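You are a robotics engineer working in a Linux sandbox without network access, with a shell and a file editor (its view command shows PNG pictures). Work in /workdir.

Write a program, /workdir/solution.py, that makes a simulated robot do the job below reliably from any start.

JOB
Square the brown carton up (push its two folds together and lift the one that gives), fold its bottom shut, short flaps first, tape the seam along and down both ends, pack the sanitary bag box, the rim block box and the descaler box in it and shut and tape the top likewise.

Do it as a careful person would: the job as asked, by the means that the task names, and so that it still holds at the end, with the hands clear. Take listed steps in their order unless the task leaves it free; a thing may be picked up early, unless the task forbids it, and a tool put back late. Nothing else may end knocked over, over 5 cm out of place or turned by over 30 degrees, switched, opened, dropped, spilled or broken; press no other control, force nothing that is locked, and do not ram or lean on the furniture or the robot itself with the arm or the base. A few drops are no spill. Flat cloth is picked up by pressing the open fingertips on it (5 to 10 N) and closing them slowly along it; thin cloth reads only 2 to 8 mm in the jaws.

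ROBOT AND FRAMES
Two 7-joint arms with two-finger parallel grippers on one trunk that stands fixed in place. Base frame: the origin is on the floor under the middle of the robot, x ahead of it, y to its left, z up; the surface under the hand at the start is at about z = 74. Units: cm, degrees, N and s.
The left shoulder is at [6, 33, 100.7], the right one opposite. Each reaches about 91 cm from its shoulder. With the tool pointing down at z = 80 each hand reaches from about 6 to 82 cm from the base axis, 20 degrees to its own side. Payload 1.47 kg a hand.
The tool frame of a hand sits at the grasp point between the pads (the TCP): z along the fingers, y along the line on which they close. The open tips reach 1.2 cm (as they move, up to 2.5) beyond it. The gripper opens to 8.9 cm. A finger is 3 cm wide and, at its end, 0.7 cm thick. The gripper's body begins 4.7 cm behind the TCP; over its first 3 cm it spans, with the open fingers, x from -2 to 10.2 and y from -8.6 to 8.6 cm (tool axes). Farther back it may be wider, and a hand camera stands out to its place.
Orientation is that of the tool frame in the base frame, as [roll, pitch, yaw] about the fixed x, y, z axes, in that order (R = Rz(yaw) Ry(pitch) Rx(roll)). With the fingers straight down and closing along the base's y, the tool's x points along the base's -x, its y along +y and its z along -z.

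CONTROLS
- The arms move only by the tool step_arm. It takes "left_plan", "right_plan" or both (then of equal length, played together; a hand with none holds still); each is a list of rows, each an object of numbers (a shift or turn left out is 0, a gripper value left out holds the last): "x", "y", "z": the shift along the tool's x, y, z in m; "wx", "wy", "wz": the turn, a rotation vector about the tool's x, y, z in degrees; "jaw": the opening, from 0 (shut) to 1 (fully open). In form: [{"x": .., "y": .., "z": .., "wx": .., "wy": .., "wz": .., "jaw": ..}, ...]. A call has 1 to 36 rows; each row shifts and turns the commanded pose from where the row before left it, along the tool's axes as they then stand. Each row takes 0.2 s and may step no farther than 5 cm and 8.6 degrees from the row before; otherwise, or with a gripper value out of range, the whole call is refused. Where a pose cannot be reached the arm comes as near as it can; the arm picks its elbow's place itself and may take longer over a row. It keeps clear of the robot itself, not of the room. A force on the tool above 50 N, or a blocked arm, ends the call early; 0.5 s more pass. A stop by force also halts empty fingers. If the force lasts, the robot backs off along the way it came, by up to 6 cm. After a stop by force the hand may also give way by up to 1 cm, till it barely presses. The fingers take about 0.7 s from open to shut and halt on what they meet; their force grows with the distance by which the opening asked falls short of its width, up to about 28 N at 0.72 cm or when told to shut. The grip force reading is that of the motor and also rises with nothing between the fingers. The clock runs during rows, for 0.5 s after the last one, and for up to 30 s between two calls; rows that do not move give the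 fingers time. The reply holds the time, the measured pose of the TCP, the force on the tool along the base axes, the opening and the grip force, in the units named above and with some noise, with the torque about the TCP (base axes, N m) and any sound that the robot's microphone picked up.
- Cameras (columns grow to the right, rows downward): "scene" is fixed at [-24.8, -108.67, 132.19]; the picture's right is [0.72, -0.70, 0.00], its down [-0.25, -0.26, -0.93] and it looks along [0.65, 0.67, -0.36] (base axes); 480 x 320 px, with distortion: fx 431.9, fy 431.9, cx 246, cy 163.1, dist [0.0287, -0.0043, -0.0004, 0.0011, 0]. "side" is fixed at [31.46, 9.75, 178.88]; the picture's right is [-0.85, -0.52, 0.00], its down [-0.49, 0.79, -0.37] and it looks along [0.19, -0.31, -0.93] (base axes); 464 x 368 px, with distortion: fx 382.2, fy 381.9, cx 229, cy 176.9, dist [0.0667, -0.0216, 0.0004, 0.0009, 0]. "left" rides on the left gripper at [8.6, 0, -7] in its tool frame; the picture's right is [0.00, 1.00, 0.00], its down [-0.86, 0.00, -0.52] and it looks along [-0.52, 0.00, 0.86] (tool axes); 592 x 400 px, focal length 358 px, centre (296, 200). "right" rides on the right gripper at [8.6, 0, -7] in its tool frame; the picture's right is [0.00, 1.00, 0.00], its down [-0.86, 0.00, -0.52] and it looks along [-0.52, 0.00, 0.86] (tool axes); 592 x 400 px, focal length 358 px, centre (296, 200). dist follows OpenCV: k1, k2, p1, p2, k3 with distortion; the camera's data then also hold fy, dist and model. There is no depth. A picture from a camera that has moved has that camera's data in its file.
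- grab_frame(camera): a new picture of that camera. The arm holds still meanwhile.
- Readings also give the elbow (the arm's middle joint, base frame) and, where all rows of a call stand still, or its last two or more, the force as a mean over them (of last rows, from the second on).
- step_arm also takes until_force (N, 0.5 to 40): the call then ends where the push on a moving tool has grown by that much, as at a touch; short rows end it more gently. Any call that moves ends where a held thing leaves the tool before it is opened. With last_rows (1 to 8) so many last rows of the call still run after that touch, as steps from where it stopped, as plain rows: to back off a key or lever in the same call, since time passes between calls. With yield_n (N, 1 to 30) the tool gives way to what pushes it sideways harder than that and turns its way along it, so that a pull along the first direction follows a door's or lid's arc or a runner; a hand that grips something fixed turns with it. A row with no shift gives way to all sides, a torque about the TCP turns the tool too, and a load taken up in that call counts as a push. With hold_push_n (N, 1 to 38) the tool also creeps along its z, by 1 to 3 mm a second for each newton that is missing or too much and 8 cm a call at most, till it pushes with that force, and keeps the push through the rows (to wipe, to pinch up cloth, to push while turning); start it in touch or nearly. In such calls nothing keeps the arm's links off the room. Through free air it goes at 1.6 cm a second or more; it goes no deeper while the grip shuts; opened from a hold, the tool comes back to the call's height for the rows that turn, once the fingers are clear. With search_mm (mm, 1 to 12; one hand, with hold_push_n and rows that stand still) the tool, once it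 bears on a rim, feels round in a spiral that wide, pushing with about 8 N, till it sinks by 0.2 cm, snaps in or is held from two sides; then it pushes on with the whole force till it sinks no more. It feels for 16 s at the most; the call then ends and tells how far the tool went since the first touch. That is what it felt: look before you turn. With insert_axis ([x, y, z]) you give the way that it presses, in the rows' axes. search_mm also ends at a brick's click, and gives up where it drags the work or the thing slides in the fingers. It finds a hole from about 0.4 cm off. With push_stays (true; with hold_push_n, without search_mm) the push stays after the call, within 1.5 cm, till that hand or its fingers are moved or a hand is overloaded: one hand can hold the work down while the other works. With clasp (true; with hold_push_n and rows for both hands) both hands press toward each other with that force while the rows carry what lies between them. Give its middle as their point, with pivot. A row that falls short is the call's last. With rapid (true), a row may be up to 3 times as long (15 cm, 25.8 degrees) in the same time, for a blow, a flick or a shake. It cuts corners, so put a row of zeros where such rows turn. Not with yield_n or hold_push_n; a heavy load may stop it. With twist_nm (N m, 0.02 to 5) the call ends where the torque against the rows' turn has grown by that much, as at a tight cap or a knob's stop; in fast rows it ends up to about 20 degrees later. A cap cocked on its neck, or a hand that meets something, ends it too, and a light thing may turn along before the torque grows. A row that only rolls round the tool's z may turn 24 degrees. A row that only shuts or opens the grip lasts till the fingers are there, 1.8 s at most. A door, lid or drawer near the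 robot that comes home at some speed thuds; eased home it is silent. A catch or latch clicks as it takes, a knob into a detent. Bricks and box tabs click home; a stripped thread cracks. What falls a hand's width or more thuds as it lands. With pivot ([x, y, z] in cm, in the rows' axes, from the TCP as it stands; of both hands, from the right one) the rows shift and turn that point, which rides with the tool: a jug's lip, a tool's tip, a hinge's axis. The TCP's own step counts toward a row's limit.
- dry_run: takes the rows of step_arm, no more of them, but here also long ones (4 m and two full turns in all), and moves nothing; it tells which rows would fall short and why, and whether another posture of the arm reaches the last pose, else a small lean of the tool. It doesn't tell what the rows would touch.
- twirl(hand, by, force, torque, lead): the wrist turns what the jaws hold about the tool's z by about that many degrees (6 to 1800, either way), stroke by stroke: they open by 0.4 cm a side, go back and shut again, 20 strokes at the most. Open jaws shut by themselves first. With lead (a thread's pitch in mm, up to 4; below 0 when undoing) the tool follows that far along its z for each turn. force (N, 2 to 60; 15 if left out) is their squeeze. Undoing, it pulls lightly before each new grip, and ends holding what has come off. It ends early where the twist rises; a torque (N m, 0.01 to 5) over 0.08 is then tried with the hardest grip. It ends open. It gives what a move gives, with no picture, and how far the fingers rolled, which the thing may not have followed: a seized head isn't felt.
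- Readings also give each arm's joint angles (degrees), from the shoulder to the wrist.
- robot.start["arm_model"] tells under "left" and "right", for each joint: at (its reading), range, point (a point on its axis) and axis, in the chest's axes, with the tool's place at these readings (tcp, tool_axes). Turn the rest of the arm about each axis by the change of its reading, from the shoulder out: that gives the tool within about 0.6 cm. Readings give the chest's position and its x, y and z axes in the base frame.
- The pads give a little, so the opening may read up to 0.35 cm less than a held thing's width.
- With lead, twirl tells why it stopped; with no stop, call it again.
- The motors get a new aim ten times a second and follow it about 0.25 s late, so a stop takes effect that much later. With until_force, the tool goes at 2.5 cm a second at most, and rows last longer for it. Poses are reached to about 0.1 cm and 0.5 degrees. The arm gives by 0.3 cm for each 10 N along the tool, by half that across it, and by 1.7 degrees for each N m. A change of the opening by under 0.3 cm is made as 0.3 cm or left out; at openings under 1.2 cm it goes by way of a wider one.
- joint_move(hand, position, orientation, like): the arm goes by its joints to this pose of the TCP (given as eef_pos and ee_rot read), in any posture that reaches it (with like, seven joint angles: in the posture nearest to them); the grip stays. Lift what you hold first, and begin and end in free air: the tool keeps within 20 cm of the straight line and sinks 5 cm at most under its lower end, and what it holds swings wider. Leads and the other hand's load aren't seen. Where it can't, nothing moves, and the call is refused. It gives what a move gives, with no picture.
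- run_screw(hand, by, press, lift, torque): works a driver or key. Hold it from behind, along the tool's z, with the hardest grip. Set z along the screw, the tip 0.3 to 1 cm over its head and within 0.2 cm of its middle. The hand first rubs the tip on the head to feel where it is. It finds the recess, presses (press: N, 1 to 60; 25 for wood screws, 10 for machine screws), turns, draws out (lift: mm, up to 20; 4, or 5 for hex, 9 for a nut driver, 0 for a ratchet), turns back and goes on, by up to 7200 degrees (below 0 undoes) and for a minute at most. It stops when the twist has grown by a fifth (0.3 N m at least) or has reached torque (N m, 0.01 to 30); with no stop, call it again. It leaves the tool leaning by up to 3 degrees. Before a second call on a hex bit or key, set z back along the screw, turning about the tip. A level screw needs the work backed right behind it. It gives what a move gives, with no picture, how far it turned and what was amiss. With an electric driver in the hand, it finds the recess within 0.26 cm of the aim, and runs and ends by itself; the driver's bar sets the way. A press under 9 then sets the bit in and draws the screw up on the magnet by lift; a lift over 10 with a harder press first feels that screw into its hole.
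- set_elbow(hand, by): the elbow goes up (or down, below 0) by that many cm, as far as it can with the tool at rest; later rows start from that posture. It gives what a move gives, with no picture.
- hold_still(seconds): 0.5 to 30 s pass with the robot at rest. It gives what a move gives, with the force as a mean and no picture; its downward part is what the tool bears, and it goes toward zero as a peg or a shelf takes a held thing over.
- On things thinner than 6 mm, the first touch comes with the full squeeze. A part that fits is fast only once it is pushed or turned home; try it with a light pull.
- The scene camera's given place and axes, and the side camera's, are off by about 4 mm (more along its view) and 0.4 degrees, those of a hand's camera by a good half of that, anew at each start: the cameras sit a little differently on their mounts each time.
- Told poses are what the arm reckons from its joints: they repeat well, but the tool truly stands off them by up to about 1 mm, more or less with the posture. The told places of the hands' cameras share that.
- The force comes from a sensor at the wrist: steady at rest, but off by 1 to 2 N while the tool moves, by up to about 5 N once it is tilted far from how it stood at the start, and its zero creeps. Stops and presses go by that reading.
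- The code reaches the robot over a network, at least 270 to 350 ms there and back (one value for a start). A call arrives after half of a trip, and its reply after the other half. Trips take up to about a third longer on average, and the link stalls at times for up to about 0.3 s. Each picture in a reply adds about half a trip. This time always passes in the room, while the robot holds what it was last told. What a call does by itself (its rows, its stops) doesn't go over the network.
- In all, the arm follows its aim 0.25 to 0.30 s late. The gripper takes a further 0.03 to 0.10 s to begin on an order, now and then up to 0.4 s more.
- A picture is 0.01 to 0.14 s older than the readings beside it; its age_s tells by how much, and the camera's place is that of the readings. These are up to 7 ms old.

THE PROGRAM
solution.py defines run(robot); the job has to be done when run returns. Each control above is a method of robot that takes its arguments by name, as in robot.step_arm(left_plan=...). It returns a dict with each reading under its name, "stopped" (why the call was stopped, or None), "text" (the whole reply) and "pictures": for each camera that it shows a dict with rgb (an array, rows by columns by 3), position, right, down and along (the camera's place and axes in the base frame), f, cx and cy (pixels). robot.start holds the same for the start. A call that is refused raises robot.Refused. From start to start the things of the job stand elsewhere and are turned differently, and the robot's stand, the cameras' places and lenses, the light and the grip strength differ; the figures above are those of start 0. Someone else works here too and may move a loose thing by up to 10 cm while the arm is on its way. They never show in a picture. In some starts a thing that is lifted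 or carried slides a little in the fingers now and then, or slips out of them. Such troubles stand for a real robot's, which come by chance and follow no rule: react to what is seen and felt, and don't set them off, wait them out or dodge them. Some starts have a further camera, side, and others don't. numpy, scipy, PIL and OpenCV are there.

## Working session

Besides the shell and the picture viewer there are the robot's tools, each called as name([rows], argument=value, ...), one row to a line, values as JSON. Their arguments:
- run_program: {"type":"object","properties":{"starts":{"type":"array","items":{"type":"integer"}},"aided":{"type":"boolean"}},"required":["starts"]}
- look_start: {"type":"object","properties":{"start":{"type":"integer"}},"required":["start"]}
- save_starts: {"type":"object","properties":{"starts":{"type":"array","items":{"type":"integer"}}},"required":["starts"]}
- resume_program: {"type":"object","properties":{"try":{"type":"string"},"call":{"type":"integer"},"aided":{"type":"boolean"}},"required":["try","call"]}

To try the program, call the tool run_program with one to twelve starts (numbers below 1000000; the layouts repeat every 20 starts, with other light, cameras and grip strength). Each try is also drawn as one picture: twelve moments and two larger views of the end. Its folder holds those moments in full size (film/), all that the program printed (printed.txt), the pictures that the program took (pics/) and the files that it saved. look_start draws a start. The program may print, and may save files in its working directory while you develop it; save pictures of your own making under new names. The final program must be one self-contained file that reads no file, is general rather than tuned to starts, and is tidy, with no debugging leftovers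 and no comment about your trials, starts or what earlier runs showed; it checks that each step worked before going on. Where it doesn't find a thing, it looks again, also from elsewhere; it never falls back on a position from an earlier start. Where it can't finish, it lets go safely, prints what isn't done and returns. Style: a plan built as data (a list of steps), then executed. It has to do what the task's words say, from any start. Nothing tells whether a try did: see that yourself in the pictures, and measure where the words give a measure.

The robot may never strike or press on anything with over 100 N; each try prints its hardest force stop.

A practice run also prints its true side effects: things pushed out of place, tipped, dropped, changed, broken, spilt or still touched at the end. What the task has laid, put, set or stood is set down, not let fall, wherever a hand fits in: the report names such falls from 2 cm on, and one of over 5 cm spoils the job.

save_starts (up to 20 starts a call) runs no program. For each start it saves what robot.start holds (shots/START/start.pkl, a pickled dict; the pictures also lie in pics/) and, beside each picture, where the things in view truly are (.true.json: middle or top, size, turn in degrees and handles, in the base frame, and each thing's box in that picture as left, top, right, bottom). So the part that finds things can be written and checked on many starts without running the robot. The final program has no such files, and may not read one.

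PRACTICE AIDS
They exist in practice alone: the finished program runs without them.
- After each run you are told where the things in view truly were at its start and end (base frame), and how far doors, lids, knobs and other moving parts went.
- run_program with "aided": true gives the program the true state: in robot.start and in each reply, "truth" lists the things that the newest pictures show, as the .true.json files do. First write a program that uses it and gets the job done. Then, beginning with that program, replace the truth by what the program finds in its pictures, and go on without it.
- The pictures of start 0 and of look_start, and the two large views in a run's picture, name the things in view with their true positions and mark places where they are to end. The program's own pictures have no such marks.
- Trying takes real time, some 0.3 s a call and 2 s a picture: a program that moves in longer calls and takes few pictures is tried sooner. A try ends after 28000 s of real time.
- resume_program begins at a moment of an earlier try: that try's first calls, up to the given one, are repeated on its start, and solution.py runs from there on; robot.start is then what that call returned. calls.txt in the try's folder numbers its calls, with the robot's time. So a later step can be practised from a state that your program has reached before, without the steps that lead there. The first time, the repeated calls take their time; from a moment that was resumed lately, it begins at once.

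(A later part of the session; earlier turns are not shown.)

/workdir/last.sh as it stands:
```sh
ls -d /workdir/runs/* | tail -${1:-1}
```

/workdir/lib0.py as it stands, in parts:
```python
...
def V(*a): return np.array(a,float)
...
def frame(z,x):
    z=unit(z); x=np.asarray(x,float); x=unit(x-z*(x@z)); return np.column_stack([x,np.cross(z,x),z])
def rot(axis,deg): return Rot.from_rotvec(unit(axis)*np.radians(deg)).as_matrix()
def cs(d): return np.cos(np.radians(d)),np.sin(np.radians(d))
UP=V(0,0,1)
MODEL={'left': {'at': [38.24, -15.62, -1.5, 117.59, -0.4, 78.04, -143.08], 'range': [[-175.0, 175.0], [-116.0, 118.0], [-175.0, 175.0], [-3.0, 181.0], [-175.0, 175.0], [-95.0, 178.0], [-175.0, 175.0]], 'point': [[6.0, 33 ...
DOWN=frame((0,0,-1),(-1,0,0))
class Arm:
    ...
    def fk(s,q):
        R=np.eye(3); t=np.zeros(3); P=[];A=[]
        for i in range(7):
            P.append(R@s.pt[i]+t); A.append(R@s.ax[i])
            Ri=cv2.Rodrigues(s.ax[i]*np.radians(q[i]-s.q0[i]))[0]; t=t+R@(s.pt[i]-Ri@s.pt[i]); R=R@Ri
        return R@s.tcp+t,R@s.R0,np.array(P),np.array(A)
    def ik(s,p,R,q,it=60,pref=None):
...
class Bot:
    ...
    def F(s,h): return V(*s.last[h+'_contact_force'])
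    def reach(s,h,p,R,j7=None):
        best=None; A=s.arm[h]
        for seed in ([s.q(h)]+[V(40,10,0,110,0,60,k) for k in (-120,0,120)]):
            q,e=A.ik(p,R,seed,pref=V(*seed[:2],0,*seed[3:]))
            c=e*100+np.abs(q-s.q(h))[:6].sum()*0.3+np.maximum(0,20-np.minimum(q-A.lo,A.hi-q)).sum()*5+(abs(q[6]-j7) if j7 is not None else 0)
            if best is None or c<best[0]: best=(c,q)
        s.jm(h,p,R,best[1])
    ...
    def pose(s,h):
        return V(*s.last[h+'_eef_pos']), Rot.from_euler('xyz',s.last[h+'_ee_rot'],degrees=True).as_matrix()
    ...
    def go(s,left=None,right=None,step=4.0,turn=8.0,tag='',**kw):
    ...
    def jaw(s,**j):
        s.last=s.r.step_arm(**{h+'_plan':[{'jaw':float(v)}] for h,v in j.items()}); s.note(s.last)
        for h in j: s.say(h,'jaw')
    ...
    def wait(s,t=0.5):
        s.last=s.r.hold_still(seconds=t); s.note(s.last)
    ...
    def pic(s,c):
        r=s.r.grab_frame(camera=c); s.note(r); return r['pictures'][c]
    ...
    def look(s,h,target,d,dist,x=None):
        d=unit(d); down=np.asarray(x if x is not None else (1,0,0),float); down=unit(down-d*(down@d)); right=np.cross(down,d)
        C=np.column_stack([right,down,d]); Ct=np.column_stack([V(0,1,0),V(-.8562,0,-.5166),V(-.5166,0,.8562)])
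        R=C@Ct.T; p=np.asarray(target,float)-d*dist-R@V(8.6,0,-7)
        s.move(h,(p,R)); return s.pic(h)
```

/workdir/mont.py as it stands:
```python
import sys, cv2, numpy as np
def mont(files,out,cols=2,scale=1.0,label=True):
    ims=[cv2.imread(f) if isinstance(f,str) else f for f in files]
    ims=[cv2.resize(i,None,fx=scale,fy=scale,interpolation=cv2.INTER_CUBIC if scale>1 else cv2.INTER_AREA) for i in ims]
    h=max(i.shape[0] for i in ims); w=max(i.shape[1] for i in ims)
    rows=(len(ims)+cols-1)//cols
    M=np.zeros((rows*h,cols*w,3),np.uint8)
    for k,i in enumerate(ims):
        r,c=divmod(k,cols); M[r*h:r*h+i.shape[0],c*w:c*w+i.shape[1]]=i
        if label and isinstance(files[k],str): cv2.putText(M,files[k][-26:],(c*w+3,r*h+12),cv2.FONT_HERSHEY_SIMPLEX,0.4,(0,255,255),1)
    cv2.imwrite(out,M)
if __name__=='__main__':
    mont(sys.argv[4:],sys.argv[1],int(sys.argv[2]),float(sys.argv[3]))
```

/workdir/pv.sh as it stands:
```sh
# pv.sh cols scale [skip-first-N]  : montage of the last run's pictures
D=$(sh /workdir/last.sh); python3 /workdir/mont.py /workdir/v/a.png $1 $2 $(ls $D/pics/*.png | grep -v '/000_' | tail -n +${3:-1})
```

View /workdir/v/a.png

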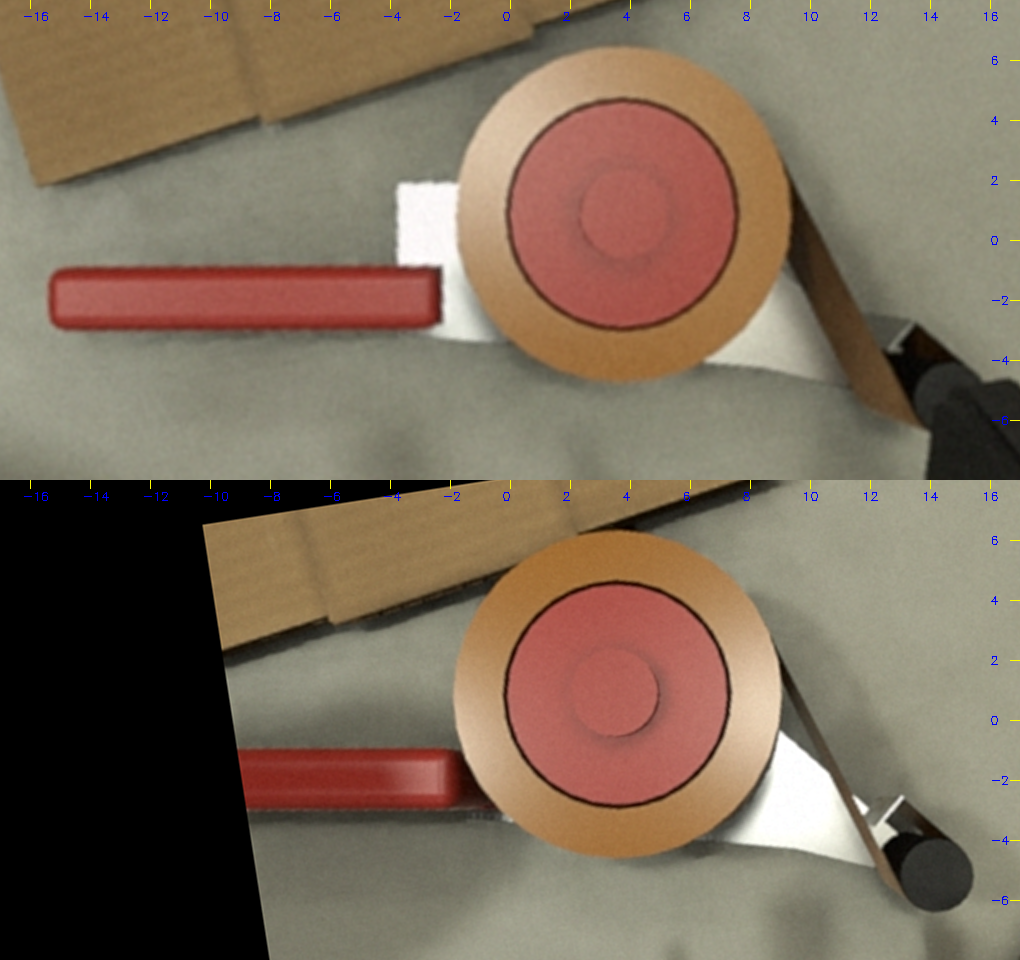

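```bash
cd /workdir
cat > ikt.py <<'E'
from lib0 import *
A={h:Arm(m) for h,m in MODEL.items()}
def best(h,p,R,n=14):
    rng=np.random.default_rng(0); out=[]
    for k in range(n):
        s=V(rng.uniform(-30,100),rng.uniform(-30,50),rng.uniform(-60,60),rng.uniform(50,140),rng.uniform(-120,120),rng.uniform(-60,120),rng.uniform(-150,150))
        q,e=A[h].ik(p,R,s,it=80)
        if e<0.1: out.append((np.minimum(q-A[h].lo,A[h].hi-q).min(),q,A[h].fk(q)[2]))
    out.sort(key=lambda t:-t[0]); return out
if __name__=='__main__':
  for h,p,R in [('right',V(50,-20,95),frame((0,1,0),UP)),('right',V(30,-20,95),frame((0,1,0),(-1,0,1))),('right',V(58,-20,108),frame((0,1,0),UP)),('left',V(36,-5,83),frame((1,0,0),UP)),('left',V(36,-5,83),frame((1,0,-0.5),UP))]:
    print(h,p)
    for m,q,P in best(h,p,R)[:3]: print('  ',int(m),q.round(),'elbow',P[3].round(),'wrist',P[5].round())
E
python3 ikt.py
cat > t.py <<'E'
def run(robot):
    b=Bot(robot); b.pic('side')
    g=V(50.7,-53.5,76.9); u=V(*cs(-4),0); v=np.cross(UP,u); G0=np.column_stack([u,v,UP])
    beta=20
    R=rot(v,-beta)@frame(-UP,-u); p=g-5.0*u-1.8*v+0.5*UP
    b.go(right=(p-12*R[:,2],R,0.5)); b.wait(); print(b.F('right'),b.last['right_ft_torque'])
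    b.go(right=(p,R),step=2); b.jaw(right=0); b.pic('right')
    b.go(right=(p+15*UP,R),step=2); b.wait(); print(b.F('right'),b.last['right_ft_torque'],b.T['red tape gun']); b.pic('right')
    pg=G0.T@(p-g); Rg=G0.T@R
    def hold(roller,t,n):
        # travel t, normal UP, n = normal's angle in gun frame
        w=np.cross(UP,t); C,S=cs(n); U=C*UP-S*t; W=np.cross(U,np.cross(w,U))
        G=np.column_stack([U,np.cross(w,U),w]); return (roller+G@(pg-V(14.15,-5.05,0)),G@Rg)
    t=V(-1,0,0)
    b.go(right=hold(V(45,-28,90),t,175)); b.wait(); print(b.F('right'),b.last['right_ft_torque'],b.T['red tape gun']); b.pic('right'); b.pic('scene')
    b.look('left',V(45,-28,90),(0,-1,-0.4),35,x=(0,0,1))
E
cat lib0.py t.py > solution.py
```

```text
right [ 50. -20.  95.]
   39 [ 107.  -44. -116.  126.   53.   69. -136.] elbow [ 17. -53. 120.] wrist [ 45. -45. 100.]
   28 [ 127.  -70. -126.   96. -141.  -66.   50.] elbow [ 27. -53. 108.] wrist [ 56. -45.  90.]
   27 [ -13.   23.   -4.  124.   77.  100. -148.] elbow [ 22. -37. 126.] wrist [ 46. -45. 101.]
right [ 30. -20.  95.]
   18 [-32.  -4.   3. 160.  63. 101. 156.] elbow [  9. -35. 130.] wrist [ 27. -45. 102.]
   14 [  46.  -98. -108.  166.  -21.   57. -131.] elbow [-10. -57.  95.] wrist [ 22. -45.  95.]
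   13 [  52.  -69.  -94.  166.   17.   56. -162.] elbow [ -7. -58. 111.] wrist [ 23. -45.  98.]
right [ 58. -20. 108.]
   55 [ 114.  -37. -115.  107.   59.   77. -119.] elbow [ 18. -49. 123.] wrist [ 51. -45. 112.]
   48 [ -13.   20.   -2.  106.   82.  102. -127.] elbow [ 21. -36. 126.] wrist [ 52. -45. 113.]
   48 [  28.   30.  -53.  106.   97.  120. -127.] elbow [ 23. -28. 125.] wrist [ 52. -45. 113.]
left [36. -5. 83.]
   30 [-28. -85. 111. 137. -37.  23. 142.] elbow [-18.  15. 101.] wrist [11. -0. 89.]
   17 [145.  70. -64. 134. -61.  35. 158.] elbow [-14.  13. 109.] wrist [11. -2. 90.]
   17 [  33.   50.   48.  134. -119.  118.  158.] elbow [ 24.  16. 117.] wrist [11. -2. 90.]
left [36. -5. 83.]
   55 [116.  52. -36. 119. 113. -40. -26.] elbow [ -3.   9. 116.] wrist [11. -8. 88.]
   38 [-29. -76. 110. 143.  33.   9.  69.] elbow [-17.  15. 106.] wrist [13.  2. 92.]
   32 [139.  44. -71. 138. -67.  22. 143.] elbow [ -7.  15. 120.] wrist [17. -0. 99.]
```

run_program(starts=[1], aided=true)

```text
start 1: the program ran to its end; ended at 25 s after 15 calls; force stops 0; side effects: stock gun is still touched; picture: runs/009_start1/film.png
truly, at the start (base frame, cm): brown carton middle [47.6, -11.6, 74.2], turned -108.0 degrees; sanitary bag box middle [58.8, 11.9, 75.4], turned 88.0 degrees; brown carton inside top [43.4, -10.2, 82.8], turned -108.0 degrees; rim block box middle [33.9, 16.1, 76.0], turned 83.0 degrees; descaler box middle [44.2, 9.6, 76.3], turned 77.0 degrees; brown carton left bottom flap middle [40.2, -5.4, 74.9], turned to 0.0 degrees (shut 90.0, open 0.0); brown carton back wall middle [42.4, -27.7, 75.2], turned to 178.0 degrees (shut 90.0, open 0.0); brown carton left wall middle [48.7, -8.2, 74.9], turned to 2.0 degrees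 (shut 90.0, open 0.0); brown carton back bottom flap middle [33.4, -24.8, 75.2], turned to 0.0 degrees (shut 90.0, open 0.0); brown carton back top flap middle [51.3, -30.6, 75.2], turned to 0.0 degrees (shut 90.0, open 0.0); brown carton front bottom flap middle [38.7, -8.7, 74.2], turned to 0.0 degrees (shut 90.0, open 0.0); brown carton left top flap middle [57.3, -11.0, 74.9], turned to 0.0 degrees (shut 90.0, open 0.0); brown carton front top flap middle [56.6, -14.5, 74.2], turned to 0.0 degrees (shut 90.0, open 0.0); red tape gun middle [50.7, -53.5, 76.9], turned -4.0 degrees
truly, at the end (base frame, cm): sanitary bag box middle [58.8, 11.9, 75.4], turned 88.0 degrees; brown carton inside top [43.4, -10.2, 82.8], turned -108.0 degrees; rim block box middle [33.9, 16.1, 76.0], turned 83.0 degrees; descaler box middle [44.2, 9.6, 76.3], turned 77.0 degrees; red tape gun middle [48.7, -27.9, 104.5], turned 15.0 degrees; brown carton left bottom flap middle [40.2, -5.4, 74.9], turned to 0.0 degrees (shut 90.0, open 0.0); brown carton left wall middle [48.7, -8.2, 74.9], turned to 2.0 degrees (shut 90.0, open 0.0); brown carton front bottom flap middle [38.7, -8.7, 74.2], turned to 0.0 degrees (shut 90.0, open 0.0); brown carton left top flap middle [57.3, -11.0, 74.9], turned to 0.0 degrees (shut 90.0, open 0.0); brown carton front top flap middle [56.6, -14.5, 74.2], turned to 0.0 degrees (shut 90.0, open 0.0); brown carton back wall middle [42.4, -27.7, 75.2], turned to 178.0 degrees (shut 90.0, open 0.0); brown carton back top flap middle [51.3, -30.6, 75.2], turned to 0.0 degrees (shut 90.0, open 0.0); brown carton back bottom flap middle [33.4, -24.8, 75.2], turned to 0.0 degrees (shut 90.0, open 0.0)
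truly, parts that move: brown carton left bottom flap turns from 90 (shut) to 0 (open) degrees: 0 at the start, 0 to 0 on the way, 0 at the end; brown carton back wall turns from 90 (shut) to 0 (open) degrees: 178 at the start, 178 to 178 on the way, 178 at the end; brown carton left wall turns from 90 (shut) to 0 (open) degrees: 2 at the start, 2 to 2 on the way, 2 at the end; brown carton back bottom flap turns from 90 (shut) to 0 (open) degrees: 0 at the start, 0 to 0 on the way, 0 at the end; brown carton back top flap turns from 90 (shut) to 0 (open) degrees: 0 at the start, 0 to 0 on the way, 0 at the end; brown carton front bottom flap turns from 90 (shut) to 0 (open) degrees: 0 at the start, 0 to 0 on the way, 0 at the end; brown carton left top flap turns from 90 (shut) to 0 (open) degrees: 0 at the start, 0 to 0 on the way, 0 at the end; brown carton front top flap turns from 90 (shut) to 0 (open) degrees: 0 at the start, 0 to 0 on the way, 0 at the end
t=3.8 R  err=0.09/0.1 p=[41.57, -54.63, 88.7] F=[0.1, 0.0, 0.2] w=4.43 q=[49, -80, -75, 144, -79, 72, -159]
[0.1 0.1 0.3] [-0.03, 0.03, 0.01]
t=8.0 R  err=0.09/0.1 p=[45.53, -55.01, 77.44] F=[-0.1, 0.0, 0.3] w=4.43 q=[60, -83, -95, 139, -98, 63, -154]
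t=9.2 R jaw p=[45.52, -54.99, 77.43] F=[-0.3, 0.7, 0.2] w=2.2 q=[60, -83, -95, 139, -98, 63, -154]
t=12.5 R  err=0.09/0.2 p=[45.52, -54.98, 92.35] F=[0.1, 0.1, -3.8] w=2.2 q=[58, -77, -72, 135, -75, 74, -158]
[ 0.2  0.1 -3.9] [-0.09, 0.36, 0.01] {'name': 'red tape gun', 'centre': [50.7, -53.6, 91.9], 'size': [30.7, 12.5, 5.8], 'yaw': -4.0, 'tilt': 1, 'foot_top_z': [88.8, 94.9], 'handles': [[41.3, -54.7, 92.0]]}
t=18.3 R  err=0.09/0.4 p=[46.54, -28.57, 109.32] F=[1.0, 0.6, -3.9] w=2.2 q=[77, -71, -72, 125, 1, 65, -82]
[ 1.   0.5 -3.9] [-0.09, 0.12, 0.14] {'name': 'red tape gun', 'centre': [48.7, -27.9, 104.5], 'size': [30.7, 12.5, 5.8], 'yaw': 15.0, 'tilt': 91, 'foot_top_z': [88.6, 120.4], 'handles': [[46.1, -28.2, 113.7]]}
t=24.2 L  err=1.61/8.2 p=[44.89, -4.98, 102.5] F=[0.1, 0.2, -0.2] w=8.89 q=[158, -106, -50, 114, -90, 97, -175]
```

```bash
cd /workdir; sh pv.sh 3 0.8 2
```

```text
(no output)
```

View /workdir/v/a.png

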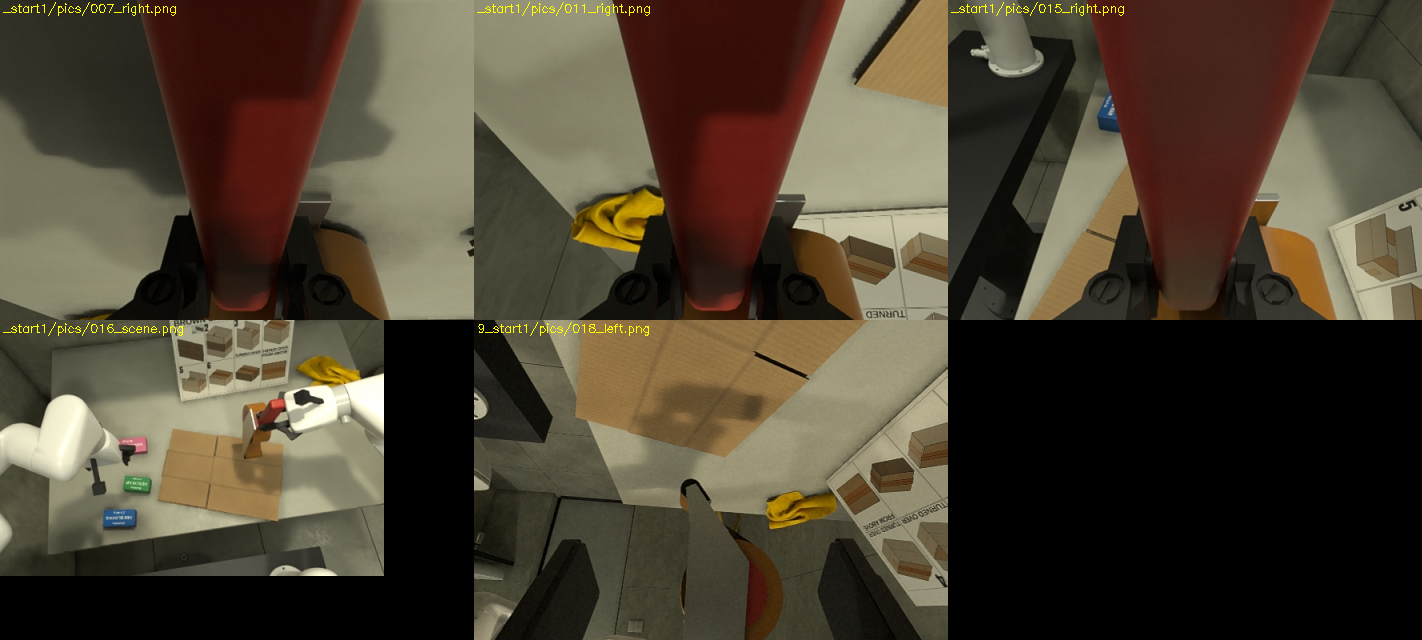

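```bash
cd /workdir; cat > t.py <<'E'
def run(robot):
    b=Bot(robot); b.quiet=True; b.pic('scene')
    g=V(50.7,-53.5,76.9); u=V(*cs(-4),0); v=np.cross(UP,u); G0=np.column_stack([u,v,UP])
    R=rot(v,-20)@frame(-UP,-u); p=g-5.0*u-1.8*v+0.5*UP
    pg=G0.T@(p-g); Rg=G0.T@R
    def hold(roller,t,n):
        w=np.cross(UP,t); C,S=cs(n); U=C*UP-S*t
        G=np.column_stack([U,np.cross(w,U),w]); return (roller+G@(pg-V(14.15,-5.05,0)),G@Rg)
    t=V(-1,0,0)
    def rep(s=''): print(s,b.pose('right')[0],b.F('right')-F0,b.T['brown carton']['centre'],b.last['stopped'] and b.last['stopped'][:60], [k for k in b.T if 'tape' in k and 'gun' not in k], [l for l in b.last['text'].split('\n') if 'ound' in l or 'hear' in l])
    R=frame((0,-1,-0.45),UP); b.reach('left',V(47,-3,84),R)
    F0=b.F('right')
    b.go(right=hold(V(54,-26,79),t,175)); b.wait(); F0=b.F('right')
    b.go(right=hold(V(54,-26,75),t,175),until_force=3,step=0.5); rep('touch'); b.pic('left')
    p,R=b.cmd['right']
    b.go(right=(p-0.4*UP,R)); rep('press')
    b.go(right=(p-0.8*UP,R)); rep('press'); b.pic('left')
    for k in range(1,7):
        b.go(right=(p-0.8*UP+t*2*k,R),step=0.7); rep('roll')
    b.pic('left')
    for k in range(1,4):
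        b.go(right=(p+(k*1.5)*UP+t*12,R),step=0.7); rep('lift')
    b.pic('left'); b.pic('scene'); print(b.T.keys(), b.T['red tape gun'])
E
cat lib0.py t.py > solution.py
```

```text
(no output)
```

resume_program(try="009_start1", call=10, aided=true)

```text
start 1: the program ran to its end; ended at 45 s after 21 calls; force stops 0; side effects: stock gun is still touched; picture: runs/010_start1/film.png
truly, at the start (base frame, cm): brown carton middle [47.6, -11.6, 74.2], turned -108.0 degrees; sanitary bag box middle [58.8, 11.9, 75.4], turned 88.0 degrees; brown carton inside top [43.4, -10.2, 82.8], turned -108.0 degrees; rim block box middle [33.9, 16.1, 76.0], turned 83.0 degrees; descaler box middle [44.2, 9.6, 76.3], turned 77.0 degrees; brown carton left bottom flap middle [40.2, -5.4, 74.9], turned to 0.0 degrees (shut 90.0, open 0.0); brown carton back wall middle [42.4, -27.7, 75.2], turned to 178.0 degrees (shut 90.0, open 0.0); brown carton left wall middle [48.7, -8.2, 74.9], turned to 2.0 degrees (shut 90.0, open 0.0); brown carton back bottom flap middle [33.4, -24.8, 75.2], turned to 0.0 degrees (shut 90.0, open 0.0); brown carton back top flap middle [51.3, -30.6, 75.2], turned to 0.0 degrees (shut 90.0, open 0.0); brown carton front bottom flap middle [38.7, -8.7, 74.2], turned to 0.0 degrees (shut 90.0, open 0.0); brown carton left top flap middle [57.3, -11.0, 74.9], turned to 0.0 degrees (shut 90.0, open 0.0); brown carton front top flap middle [56.6, -14.5, 74.2], turned to 0.0 degrees (shut 90.0, open 0.0); red tape gun middle [50.7, -53.5, 76.9], turned -4.0 degrees
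truly, at the end (base frame, cm): sanitary bag box middle [58.8, 11.9, 75.4], turned 88.0 degrees; brown carton inside top [43.4, -10.2, 82.9], turned -108.0 degrees; rim block box middle [33.9, 16.1, 76.0], turned 83.0 degrees; descaler box middle [44.2, 9.6, 76.3], turned 77.0 degrees; red tape gun middle [45.8, -25.9, 95.5], turned 10.0 degrees; brown carton left wall middle [48.7, -8.2, 74.9], turned to 2.0 degrees (shut 90.0, open 0.0); brown carton left bottom flap middle [40.2, -5.4, 74.9], turned to 0.0 degrees (shut 90.0, open 0.0); brown carton front bottom flap middle [38.7, -8.7, 74.2], turned to -0.0 degrees (shut 90.0, open 0.0); brown carton left top flap middle [57.3, -11.0, 74.9], turned to 0.0 degrees (shut 90.0, open 0.0); brown carton front top flap middle [56.5, -14.5, 74.2], turned to -0.0 degrees (shut 90.0, open 0.0); brown carton back wall middle [42.3, -27.7, 75.2], turned to 178.0 degrees (shut 90.0, open 0.0); brown carton back top flap middle [51.3, -30.6, 75.1], turned to 0.4 degrees (shut 90.0, open 0.0); brown carton back bottom flap middle [33.4, -24.8, 75.2], turned to 0.0 degrees (shut 90.0, open 0.0)
truly, parts that move: brown carton left bottom flap turns from 90 (shut) to 0 (open) degrees: 0 at the start, 0 to 0 on the way, 0 at the end; brown carton back wall turns from 90 (shut) to 0 (open) degrees: 178 at the start, 178 to 178 on the way, 178 at the end; brown carton left wall turns from 90 (shut) to 0 (open) degrees: 2 at the start, 2 to 2 on the way, 2 at the end; brown carton back bottom flap turns from 90 (shut) to 0 (open) degrees: 0 at the start, 0 to 0 on the way, 0 at the end; brown carton back top flap turns from 90 (shut) to 0 (open) degrees: 0 at the start, 0 to 0.5 on the way, 0.4 at the end; brown carton front bottom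 flap turns from 90 (shut) to 0 (open) degrees: 0 at the start, 0 to 0 on the way, -0 at the end; brown carton left top flap turns from 90 (shut) to 0 (open) degrees: 0 at the start, 0 to 0 on the way, 0 at the end; brown carton front top flap turns from 90 (shut) to 0 (open) degrees: 0 at the start, 0 to 0 on the way, -0 at the end
touch [ 55.48 -26.59  95.88] [0.1 0.  0.7] [47.6, -11.6, 74.2] stopped in row 7 (right hand): the force on the tool changed [] []
press [ 55.53 -26.56  95.88] [0.1 0.  8.1] [47.6, -11.6, 74.2] None [] []
press [ 55.61 -26.54  95.85] [-0.1  0.2 14.9] [47.6, -11.6, 74.2] None [] []
roll [ 53.71 -26.59  95.85] [ 1.4 -0.3 15.1] [47.6, -11.6, 74.2] None [] []
roll [ 51.72 -26.63  95.87] [ 1.7 -0.4 16.3] [47.6, -11.6, 74.2] None [] []
roll [ 49.82 -26.59  95.86] [ 1.5 -0.5 16.5] [47.6, -11.6, 74.2] None [] []
roll [ 47.82 -26.68  95.84] [ 1.6 -0.1 17.2] [47.6, -11.6, 74.2] None [] []
roll [ 45.81 -26.69  95.82] [ 1.6 -0.1 18. ] [47.6, -11.6, 74.2] None [] []
roll [ 43.81 -26.71  95.79] [ 1.6 -0.5 19.1] [47.6, -11.6, 74.2] None [] []
lift [ 43.62 -26.49  97.4 ] [ 0.1  0.2 -0.2] [47.6, -11.6, 74.2] None [] []
lift [ 43.57 -26.55  98.9 ] [ 0.2  0.  -0.2] [47.6, -11.6, 74.2] None [] []
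lift [ 43.64 -26.59 100.35] [ 0.1  0.1 -0.4] [47.6, -11.6, 74.2] None [] []
dict_keys(['brown carton', 'sanitary bag box', 'inside', 'rim block box', 'descaler box', 'red tape gun', 'left bottom flap', 'left wall', 'back wall', 'back top flap', 'front bottom flap', 'back bottom flap', 'left top flap', 'front top flap', 'carton leaflet']) {'name': 'red tape gun', 'centre': [45.7, -25.9, 95.5], 'size': [30.7, 12.5, 5.8], 'yaw': 10.0, 'tilt': 91, 'foot_top_z': [79.7, 111.4], 'handles': [[43.3, -26.0, 104.7]]}
```

```bash
cd /workdir; sh pv.sh 3 0.9 2
```

```text
(no output)
```

View /workdir/v/a.png

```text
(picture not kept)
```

```bash
cd /workdir; ls
cat > t.py <<'E'
def run(robot):
    b=Bot(robot); b.quiet=True; b.pic('scene')
    g=V(50.7,-53.5,76.9); u=V(*cs(-4),0); v=np.cross(UP,u); G0=np.column_stack([u,v,UP])
    R=rot(v,-20)@frame(-UP,-u); p=g-5.0*u-1.8*v+0.5*UP
    pg=G0.T@(p-g); Rg=G0.T@R
    def hold(roller,t,n):
        w=np.cross(UP,t); C,S=cs(n); U=C*UP-S*t
        G=np.column_stack([U,np.cross(w,U),w]); return (roller+G@(pg-V(14.15,-5.05,0)),G@Rg)
    def rep(s=''): print(s,b.pose('right')[0],b.F('right')-F0,b.T['brown carton']['centre'],b.last['stopped'] and b.last['stopped'][:20], [k for k in b.T if 'tape' in k and 'gun' not in k], [l for l in b.last['text'].split('\n') if 'ound' in l or 'hear' in l])
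    R=frame((0,-1,-0.45),UP); b.reach('left',V(47,8,87),R)
    F0=b.F('right')
    for n,P,t in ((215,V(52,-30,0),V(-1,0,0)),(140,V(54,-22,0),V(-1,0,0)),(205,V(56,-11,0),V(-.95,.31,0))):
        b.go(right=hold(P+V(0,0,79),t,n)); b.wait(); F0=b.F('right')
        b.go(right=hold(P+V(0,0,75),t,n),until_force=3,step=0.5); rep('touch')
        p,R=b.cmd['right']
        b.go(right=(p-0.8*UP,R)); rep('press'); b.wait(1.5)
        for k in range(1,4):
            b.go(right=(p-0.8*UP+t*3*k,R),step=0.7); rep('roll')
        b.go(right=(p+3*UP+t*9,R),step=0.7); rep('lift')
        b.pic('left')
E
cat lib0.py t.py > solution.py
```

```text
bp.py
ikt.py
last.sh
lib0.py
mont.py
pics
pv.sh
runs
shots
solution.py
start0
t.py
v
```

resume_program(try="009_start1", call=10, aided=true)

```text
start 1: the program ran to its end; ended at 75 s after 32 calls; force stops 0; side effects: stock gun is still touched; picture: runs/011_start1/film.png
truly, at the start (base frame, cm): brown carton middle [47.6, -11.6, 74.2], turned -108.0 degrees; sanitary bag box middle [58.8, 11.9, 75.4], turned 88.0 degrees; brown carton inside top [43.4, -10.2, 82.8], turned -108.0 degrees; rim block box middle [33.9, 16.1, 76.0], turned 83.0 degrees; descaler box middle [44.2, 9.6, 76.3], turned 77.0 degrees; brown carton left bottom flap middle [40.2, -5.4, 74.9], turned to 0.0 degrees (shut 90.0, open 0.0); brown carton back wall middle [42.4, -27.7, 75.2], turned to 178.0 degrees (shut 90.0, open 0.0); brown carton left wall middle [48.7, -8.2, 74.9], turned to 2.0 degrees (shut 90.0, open 0.0); brown carton back bottom flap middle [33.4, -24.8, 75.2], turned to 0.0 degrees (shut 90.0, open 0.0); brown carton back top flap middle [51.3, -30.6, 75.2], turned to 0.0 degrees (shut 90.0, open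 0.0); brown carton front bottom flap middle [38.7, -8.7, 74.2], turned to 0.0 degrees (shut 90.0, open 0.0); brown carton left top flap middle [57.3, -11.0, 74.9], turned to 0.0 degrees (shut 90.0, open 0.0); brown carton front top flap middle [56.6, -14.5, 74.2], turned to 0.0 degrees (shut 90.0, open 0.0); red tape gun middle [50.7, -53.5, 76.9], turned -4.0 degrees
truly, at the end (base frame, cm): brown carton middle [47.6, -11.6, 74.2], turned -108.0 degrees; sanitary bag box middle [58.8, 11.9, 75.4], turned 88.0 degrees; brown carton inside top [43.4, -10.2, 82.8], turned -108.0 degrees; rim block box middle [33.9, 16.1, 76.0], turned 83.0 degrees; descaler box middle [44.2, 9.6, 76.3], turned 77.0 degrees; red tape gun middle [57.3, -11.9, 89.9], turned 179.0 degrees; brown carton left bottom flap middle [40.2, -5.4, 74.9], turned to 0.0 degrees (shut 90.0, open 0.0); brown carton left top flap middle [57.3, -11.0, 74.8], turned to 0.3 degrees (shut 90.0, open 0.0); brown carton left wall middle [48.7, -8.2, 74.9], turned to 2.0 degrees (shut 90.0, open 0.0); brown carton front top flap middle [56.6, -14.5, 74.2], turned to 0.0 degrees (shut 90.0, open 0.0); brown carton front bottom flap middle [38.7, -8.7, 74.2], turned to 0.0 degrees (shut 90.0, open 0.0); brown carton back top flap middle [51.3, -30.6, 75.1], turned to 0.4 degrees (shut 90.0, open 0.0); brown carton back wall middle [42.4, -27.7, 75.2], turned to 178.0 degrees (shut 90.0, open 0.0); brown carton back bottom flap middle [33.4, -24.8, 75.2], turned to 0.0 degrees (shut 90.0, open 0.0); carton leaflet middle [85.5, -29.7, 87.3], turned -88.0 degrees
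truly, parts that move: brown carton left bottom flap turns from 90 (shut) to 0 (open) degrees: 0 at the start, 0 to 0 on the way, 0 at the end; brown carton back wall turns from 90 (shut) to 0 (open) degrees: 178 at the start, 178 to 178 on the way, 178 at the end; brown carton left wall turns from 90 (shut) to 0 (open) degrees: 2 at the start, 2 to 2 on the way, 2 at the end; brown carton back bottom flap turns from 90 (shut) to 0 (open) degrees: 0 at the start, 0 to 0 on the way, 0 at the end; brown carton back top flap turns from 90 (shut) to 0 (open) degrees: 0 at the start, 0 to 0.5 on the way, 0.4 at the end; brown carton front bottom flap turns from 90 (shut) to 0 (open) degrees: 0 at the start, 0 to 0 on the way, 0 at the end; brown carton left top flap turns from 90 (shut) to 0 (open) degrees: 0 at the start, 0 to 0.3 on the way, 0.3 at the end; brown carton front top flap turns from 90 (shut) to 0 (open) degrees: 0 at the start, 0 to 0 on the way, 0 at the end
touch [ 65.57 -30.54  90.02] [ 0.2 -0.2  1. ] [47.6, -11.6, 74.5] stopped in row 8 (ri [] []
press [ 65.58 -30.52  89.64] [0.9 0.3 7.7] [47.6, -11.6, 74.6] None [] []
roll [ 62.57 -30.55  89.52] [0.7 0.5 8.2] [47.6, -11.6, 74.6] None [] []
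roll [ 59.58 -30.54  89.53] [0.3 0.1 6.5] [47.6, -11.6, 74.6] None [] []
roll [ 56.56 -30.57  89.5 ] [ 0.8 -0.1  7.2] [47.6, -11.6, 74.6] None [] []
lift [ 56.51 -30.61  93.01] [ 0.   0.1 -0.1] [47.6, -11.6, 74.2] None [] []
touch [ 44.08 -22.6   92.81] [ 0.  -0.3  1.6] [47.6, -11.6, 74.2] stopped in row 8 (ri [] []
press [ 44.06 -22.5   92.43] [-1.3  0.1 10.7] [47.6, -11.6, 74.2] None [] []
roll [ 41.15 -22.59  92.32] [1.2 0.1 8.8] [47.6, -11.6, 74.2] None [] []
roll [ 38.14 -22.58  92.38] [ 0.7 -0.3  8.4] [47.6, -11.6, 74.2] None [] []
roll [ 35.17 -22.68  92.38] [ 1.1 -0.1  8.3] [47.6, -11.6, 74.2] None [] []
lift [ 35.1  -22.6   95.94] [0.  0.  0.3] [47.6, -11.6, 74.2] None [] []
touch [ 66.34 -14.8   91.71] [ 0.2 -0.1  0.4] [47.6, -11.6, 74.2] stopped in row 8 (ri [] []
press [ 66.28 -14.81  91.39] [ 1.3 -0.3  8.1] [47.6, -11.6, 74.2] None [] []
roll [ 63.51 -13.88  91.33] [0.9 0.1 7.7] [47.6, -11.6, 74.2] None [] []
roll [ 60.7  -12.95  91.34] [ 0.9 -0.1  7.8] [47.6, -11.6, 74.2] None [] []
roll [ 57.87 -12.04  91.32] [1.3 0.2 8. ] [47.6, -11.6, 74.2] None [] []
lift [ 57.79 -12.02  94.75] [ 0.1 -0.2  0. ] [47.6, -11.6, 74.2] None [] []
```

```bash
cd /workdir; sh pv.sh 3 0.9 2
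```

```text
(no output)
```

View /workdir/v/a.png

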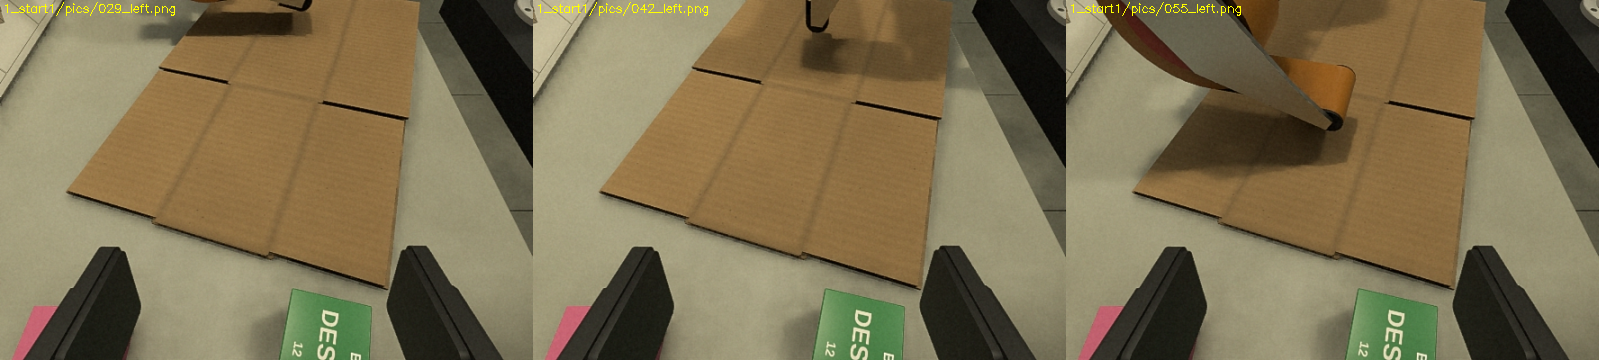

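```bash
cd /workdir
cat > t.py <<'E'
def run(robot):
    b=Bot(robot); b.quiet=True
    c=V(*b.T['brown carton']['centre']); c[2]=74; e=V(*cs(b.T['brown carton']['yaw']),0); a=np.cross(UP,e)
    def H(s,x,z,lean):
        R=frame(-UP,s*e); R=rot(R[:,1],-lean)@R
        if lean and R[:,2]@e*s*lean>0: R=rot(R[:,1],2*lean)@R
        low=max(0,3*np.sin(np.radians(-lean)))
        return (c+e*x+UP*(z+low)-R@V(-1.5,0,2.35),R)
    b.go(left=(V(40,15,100),DOWN,0.5),right=(V(45,-35,100),DOWN,0.5))
    b.reach('left',*H(-1,-13,18,0)); b.reach('right',*H(1,30,18,0))
    for ll,lr,hl,hr in ((0,0,0,0),(0,0,0,1.5),(0,0,1.5,0),(8,8,0,0),(8,8,1,1),(8,-4,1,1),(8,0,0,3)):
        c=V(*b.T['brown carton']['centre']); c[2]=74
        b.go(left=H(-1,-12.8,0.2,ll),right=H(1,29.8,0.2,lr))
        b.go(left=H(-1,-11.6,0.2,ll),right=H(1,28.6,0.2,lr),step=0.5)
        out=[]
        for k in range(9):
            s=0.4+0.25*k
            b.go(left=H(-1,-12+s,0.2+hl,ll),right=H(1,29-s,0.2+hr,lr),step=0.5)
            out.append('%.0f/%.1f/%.1f'%(b.F('right')@e,b.F('right')[2]+b.F('left')[2],b.T['left wall']['now']))
            if b.T['left wall']['now']>4 or b.F('right')@e>36: break
        print(ll,lr,hl,hr,' '.join(out))
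        b.go(left=H(-1,-11.6,0.2,ll),right=H(1,28.6,0.2,lr),step=0.5)
        b.go(left=H(-1,-12.8,0.2,ll),right=H(1,29.8,0.2,lr),step=0.5); print('   back',b.T['left wall']['now'])
E
cat lib0.py t.py > solution.py
```

```text
(no output)
```

run_program(starts=[1], aided=true)

```text
start 1: the program ran to its end; ended at 110 s after 80 calls; force stops 0; side effects: none; picture: runs/012_start1/film.png
truly, at the start (base frame, cm): brown carton middle [47.6, -11.6, 74.2], turned -108.0 degrees; sanitary bag box middle [58.8, 11.9, 75.4], turned 88.0 degrees; brown carton inside top [43.4, -10.2, 82.8], turned -108.0 degrees; rim block box middle [33.9, 16.1, 76.0], turned 83.0 degrees; descaler box middle [44.2, 9.6, 76.3], turned 77.0 degrees; brown carton left bottom flap middle [40.2, -5.4, 74.9], turned to 0.0 degrees (shut 90.0, open 0.0); brown carton back wall middle [42.4, -27.7, 75.2], turned to 178.0 degrees (shut 90.0, open 0.0); brown carton left wall middle [48.7, -8.2, 74.9], turned to 2.0 degrees (shut 90.0, open 0.0); brown carton back bottom flap middle [33.4, -24.8, 75.2], turned to 0.0 degrees (shut 90.0, open 0.0); brown carton back top flap middle [51.3, -30.6, 75.2], turned to 0.0 degrees (shut 90.0, open 0.0); brown carton front bottom flap middle [38.7, -8.7, 74.2], turned to 0.0 degrees (shut 90.0, open 0.0); brown carton left top flap middle [57.3, -11.0, 74.9], turned to 0.0 degrees (shut 90.0, open 0.0); brown carton front top flap middle [56.6, -14.5, 74.2], turned to 0.0 degrees (shut 90.0, open 0.0); red tape gun middle [50.7, -53.5, 76.9], turned -4.0 degrees
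truly, at the end (base frame, cm): brown carton middle [47.7, -10.8, 74.2], turned -108.0 degrees; sanitary bag box middle [58.8, 11.9, 75.4], turned 88.0 degrees; brown carton inside top [43.5, -9.4, 82.8], turned -108.0 degrees; rim block box middle [33.9, 16.1, 76.0], turned 83.0 degrees; descaler box middle [44.2, 9.6, 76.3], turned 77.0 degrees; brown carton left wall middle [48.8, -7.5, 74.9], turned to 2.0 degrees (shut 90.0, open 0.0); brown carton right wall middle [41.4, -30.3, 74.5], turned to 2.0 degrees (shut 90.0, open 0.0); brown carton left top flap middle [57.4, -10.2, 74.9], turned to 0.0 degrees (shut 90.0, open 0.0); brown carton left bottom flap middle [40.3, -4.7, 74.9], turned to 0.0 degrees (shut 90.0, open 0.0); brown carton right top flap middle [50.0, -33.1, 74.5], turned to 0.1 degrees (shut 90.0, open 0.0); brown carton right bottom flap middle [32.9, -27.5, 74.5], turned to 0.0 degrees (shut 90.0, open 0.0); brown carton back wall middle [42.5, -27.0, 75.2], turned to 178.0 degrees (shut 90.0, open 0.0); brown carton front top flap middle [56.7, -13.7, 74.2], turned to 0.2 degrees (shut 90.0, open 0.0); brown carton back top flap middle [51.4, -29.9, 75.2], turned to 0.0 degrees (shut 90.0, open 0.0); brown carton front bottom flap middle [38.8, -7.9, 74.2], turned to 0.1 degrees (shut 90.0, open 0.0); brown carton back bottom flap middle [33.6, -24.1, 75.2], turned to 0.0 degrees (shut 90.0, open 0.0)
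truly, parts that move: brown carton left bottom flap turns from 90 (shut) to 0 (open) degrees: 0 at the start, 0 to 0 on the way, 0 at the end; brown carton back wall turns from 90 (shut) to 0 (open) degrees: 178 at the start, 173.3 to 178 on the way, 178 at the end; brown carton left wall turns from 90 (shut) to 0 (open) degrees: 2 at the start, 2 to 6.7 on the way, 2 at the end; brown carton back bottom flap turns from 90 (shut) to 0 (open) degrees: 0 at the start, 0 to 0 on the way, 0 at the end; brown carton back top flap turns from 90 (shut) to 0 (open) degrees: 0 at the start, 0 to 0 on the way, 0 at the end; brown carton front bottom flap turns from 90 (shut) to 0 (open) degrees: 0 at the start, 0 to 0.1 on the way, 0.1 at the end; brown carton left top flap turns from 90 (shut) to 0 (open) degrees: 0 at the start, 0 to 0 on the way, 0 at the end; brown carton front top flap turns from 90 (shut) to 0 (open) degrees: 0 at the start, 0 to 0.2 on the way, 0.2 at the end
0 0 0 0 8/2.0/2.0 12/3.5/2.0 16/4.2/2.0 19/5.3/2.0 23/7.3/2.0 28/8.1/2.0 32/9.2/2.0 36/10.3/2.0 39/11.5/2.0
   back 2.0
0 0 0 1.5 6/0.3/2.0 10/1.1/2.0 14/2.1/2.0 19/2.7/2.0 22/3.8/2.0 25/5.1/6.7
   back 2.0
0 0 1.5 0 7/-1.5/2.0 11/-1.6/2.0 14/-1.5/2.2 18/0.0/4.8
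   back 2.0
8 8 0 0 8/11.6/2.0 13/10.8/2.0 17/11.6/2.0 21/13.0/2.0 25/13.9/2.0 29/15.0/2.0 33/15.4/2.0 37/16.2/2.0
   back 2.0
8 8 1 1 7/-1.3/2.0 10/-1.5/2.0 14/-1.7/2.0 18/-1.4/2.0 22/-1.6/2.0 25/-1.6/2.0 29/-1.6/2.0 33/-1.4/2.0 37/-1.5/2.0
   back 2.0
8 -4 1 1 8/-1.5/2.0 11/-1.7/2.0 15/-1.5/2.0 18/-1.4/2.3 22/0.4/6.1
   back 2.0
8 0 0 3 5/3.6/2.0 10/4.5/2.0 16/5.9/2.0 20/6.5/2.0 24/7.3/2.0 26/6.4/2.1 33/9.5/2.1 37/8.4/2.1
   back 2.0
```

```bash
cd /workdir
cat > prim.py <<'E'
TZ=74.0
def side_hand(tip,out,lean,roll=0):
    """hand whose inner fingertip edge is at tip; camera toward 'out'; leaning outward; rolled about out"""
    C,S=cs(lean); R=frame(-UP*C-out*S,out); R=rot(out,roll)@R
    return (tip-R@V(-1.5,0,2.35),R)
def square(b,c,e,over=118):
    def rep(t): print(t,'FL',b.F('left'),'FR',b.F('right'),b.T['left wall']['now'],b.T['brown carton']['centre'],b.T['brown carton']['tilt'])
    def H(s,x,z,lean): return side_hand(c+e*x+UP*z,s*e,lean)
    b.go(left=(b.cmd['left'][0],DOWN,0.55),right=(b.cmd['right'][0],DOWN,0.55))
    b.reach('left',*H(-1,-13,18,0)); b.reach('right',*H(1,30,18,0))
    b.go(left=H(-1,-12.8,0.2,0),right=H(1,29.8,0.2,0))
    b.go(left=H(-1,-11.5,0.2,0),right=H(1,28.5,0.2,0),step=0.5); rep('touch')
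    b.go(left=[H(-1,-11.4,2.2,0),H(-1,-10.4,2.2,0)],right=[H(1,28.4,0.2,0),H(1,27.4,0.2,0)],step=0.4); rep('squeeze')
    def at(bf,br,sq,ll,lr,apex,dz=0):
        Cf,Sf=cs(bf); Cr,Sr=cs(br); th=.35*max(Sf,Sr)
        return H(-1,apex-24*Cf-th+sq,0.2+24*Sf-dz,ll),H(1,apex+17*Cr+th-sq,max(0.2,0.2+17*Sr-dz-0.5),lr)
    def path(keys,tag):
        L=[];R=[]
        for k0,k1 in zip(keys,keys[1:]):
            n=int(np.ceil(np.abs(V(*k1)-V(*k0))[:2].max()/3))
            for i in range(1,n+1):
                l,r=at(*(V(*k0)+(V(*k1)-V(*k0))*i/n)); L.append(l); R.append(r)
        b.go(left=L,right=R); rep(tag)
    K=[(5,0,1.5,0,0,12,0),(12,8,1.3,0,0,12,0),(22,22,0.5,0,0,12,0.1),(35,35,0.3,4,4,11,0.4),(50,42,0.2,6,8,10,0.7),(over-54,54,0.2,8,8,9,0.9),(72,30,0.2,8,10,6,0.9),(90,3,0.2,5,14,2,0.9)]
    for k0,k1 in zip(K,K[1:]): path([k0,k1],str(k1[:2]))
    b.go(left=(b.cmd['left'][0]-2*e,b.cmd['left'][1]),right=(b.cmd['right'][0]+2*e,b.cmd['right'][1]),step=0.5); rep('rel')
E
cat > t.py <<'E'
def run(robot):
    b=Bot(robot); b.quiet=True
    c=V(*b.T['brown carton']['centre']); c[2]=74; e=V(*cs(b.T['brown carton']['yaw']),0)
    square(b,c,e)
    b.pic('scene'); b.pic('side')
E
cat > mk.sh <<'E'
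cd /workdir; cat lib0.py prim.py t.py > solution.py; python3 -m py_compile solution.py; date
E
sh mk.sh
```

```text
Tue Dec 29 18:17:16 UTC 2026
```

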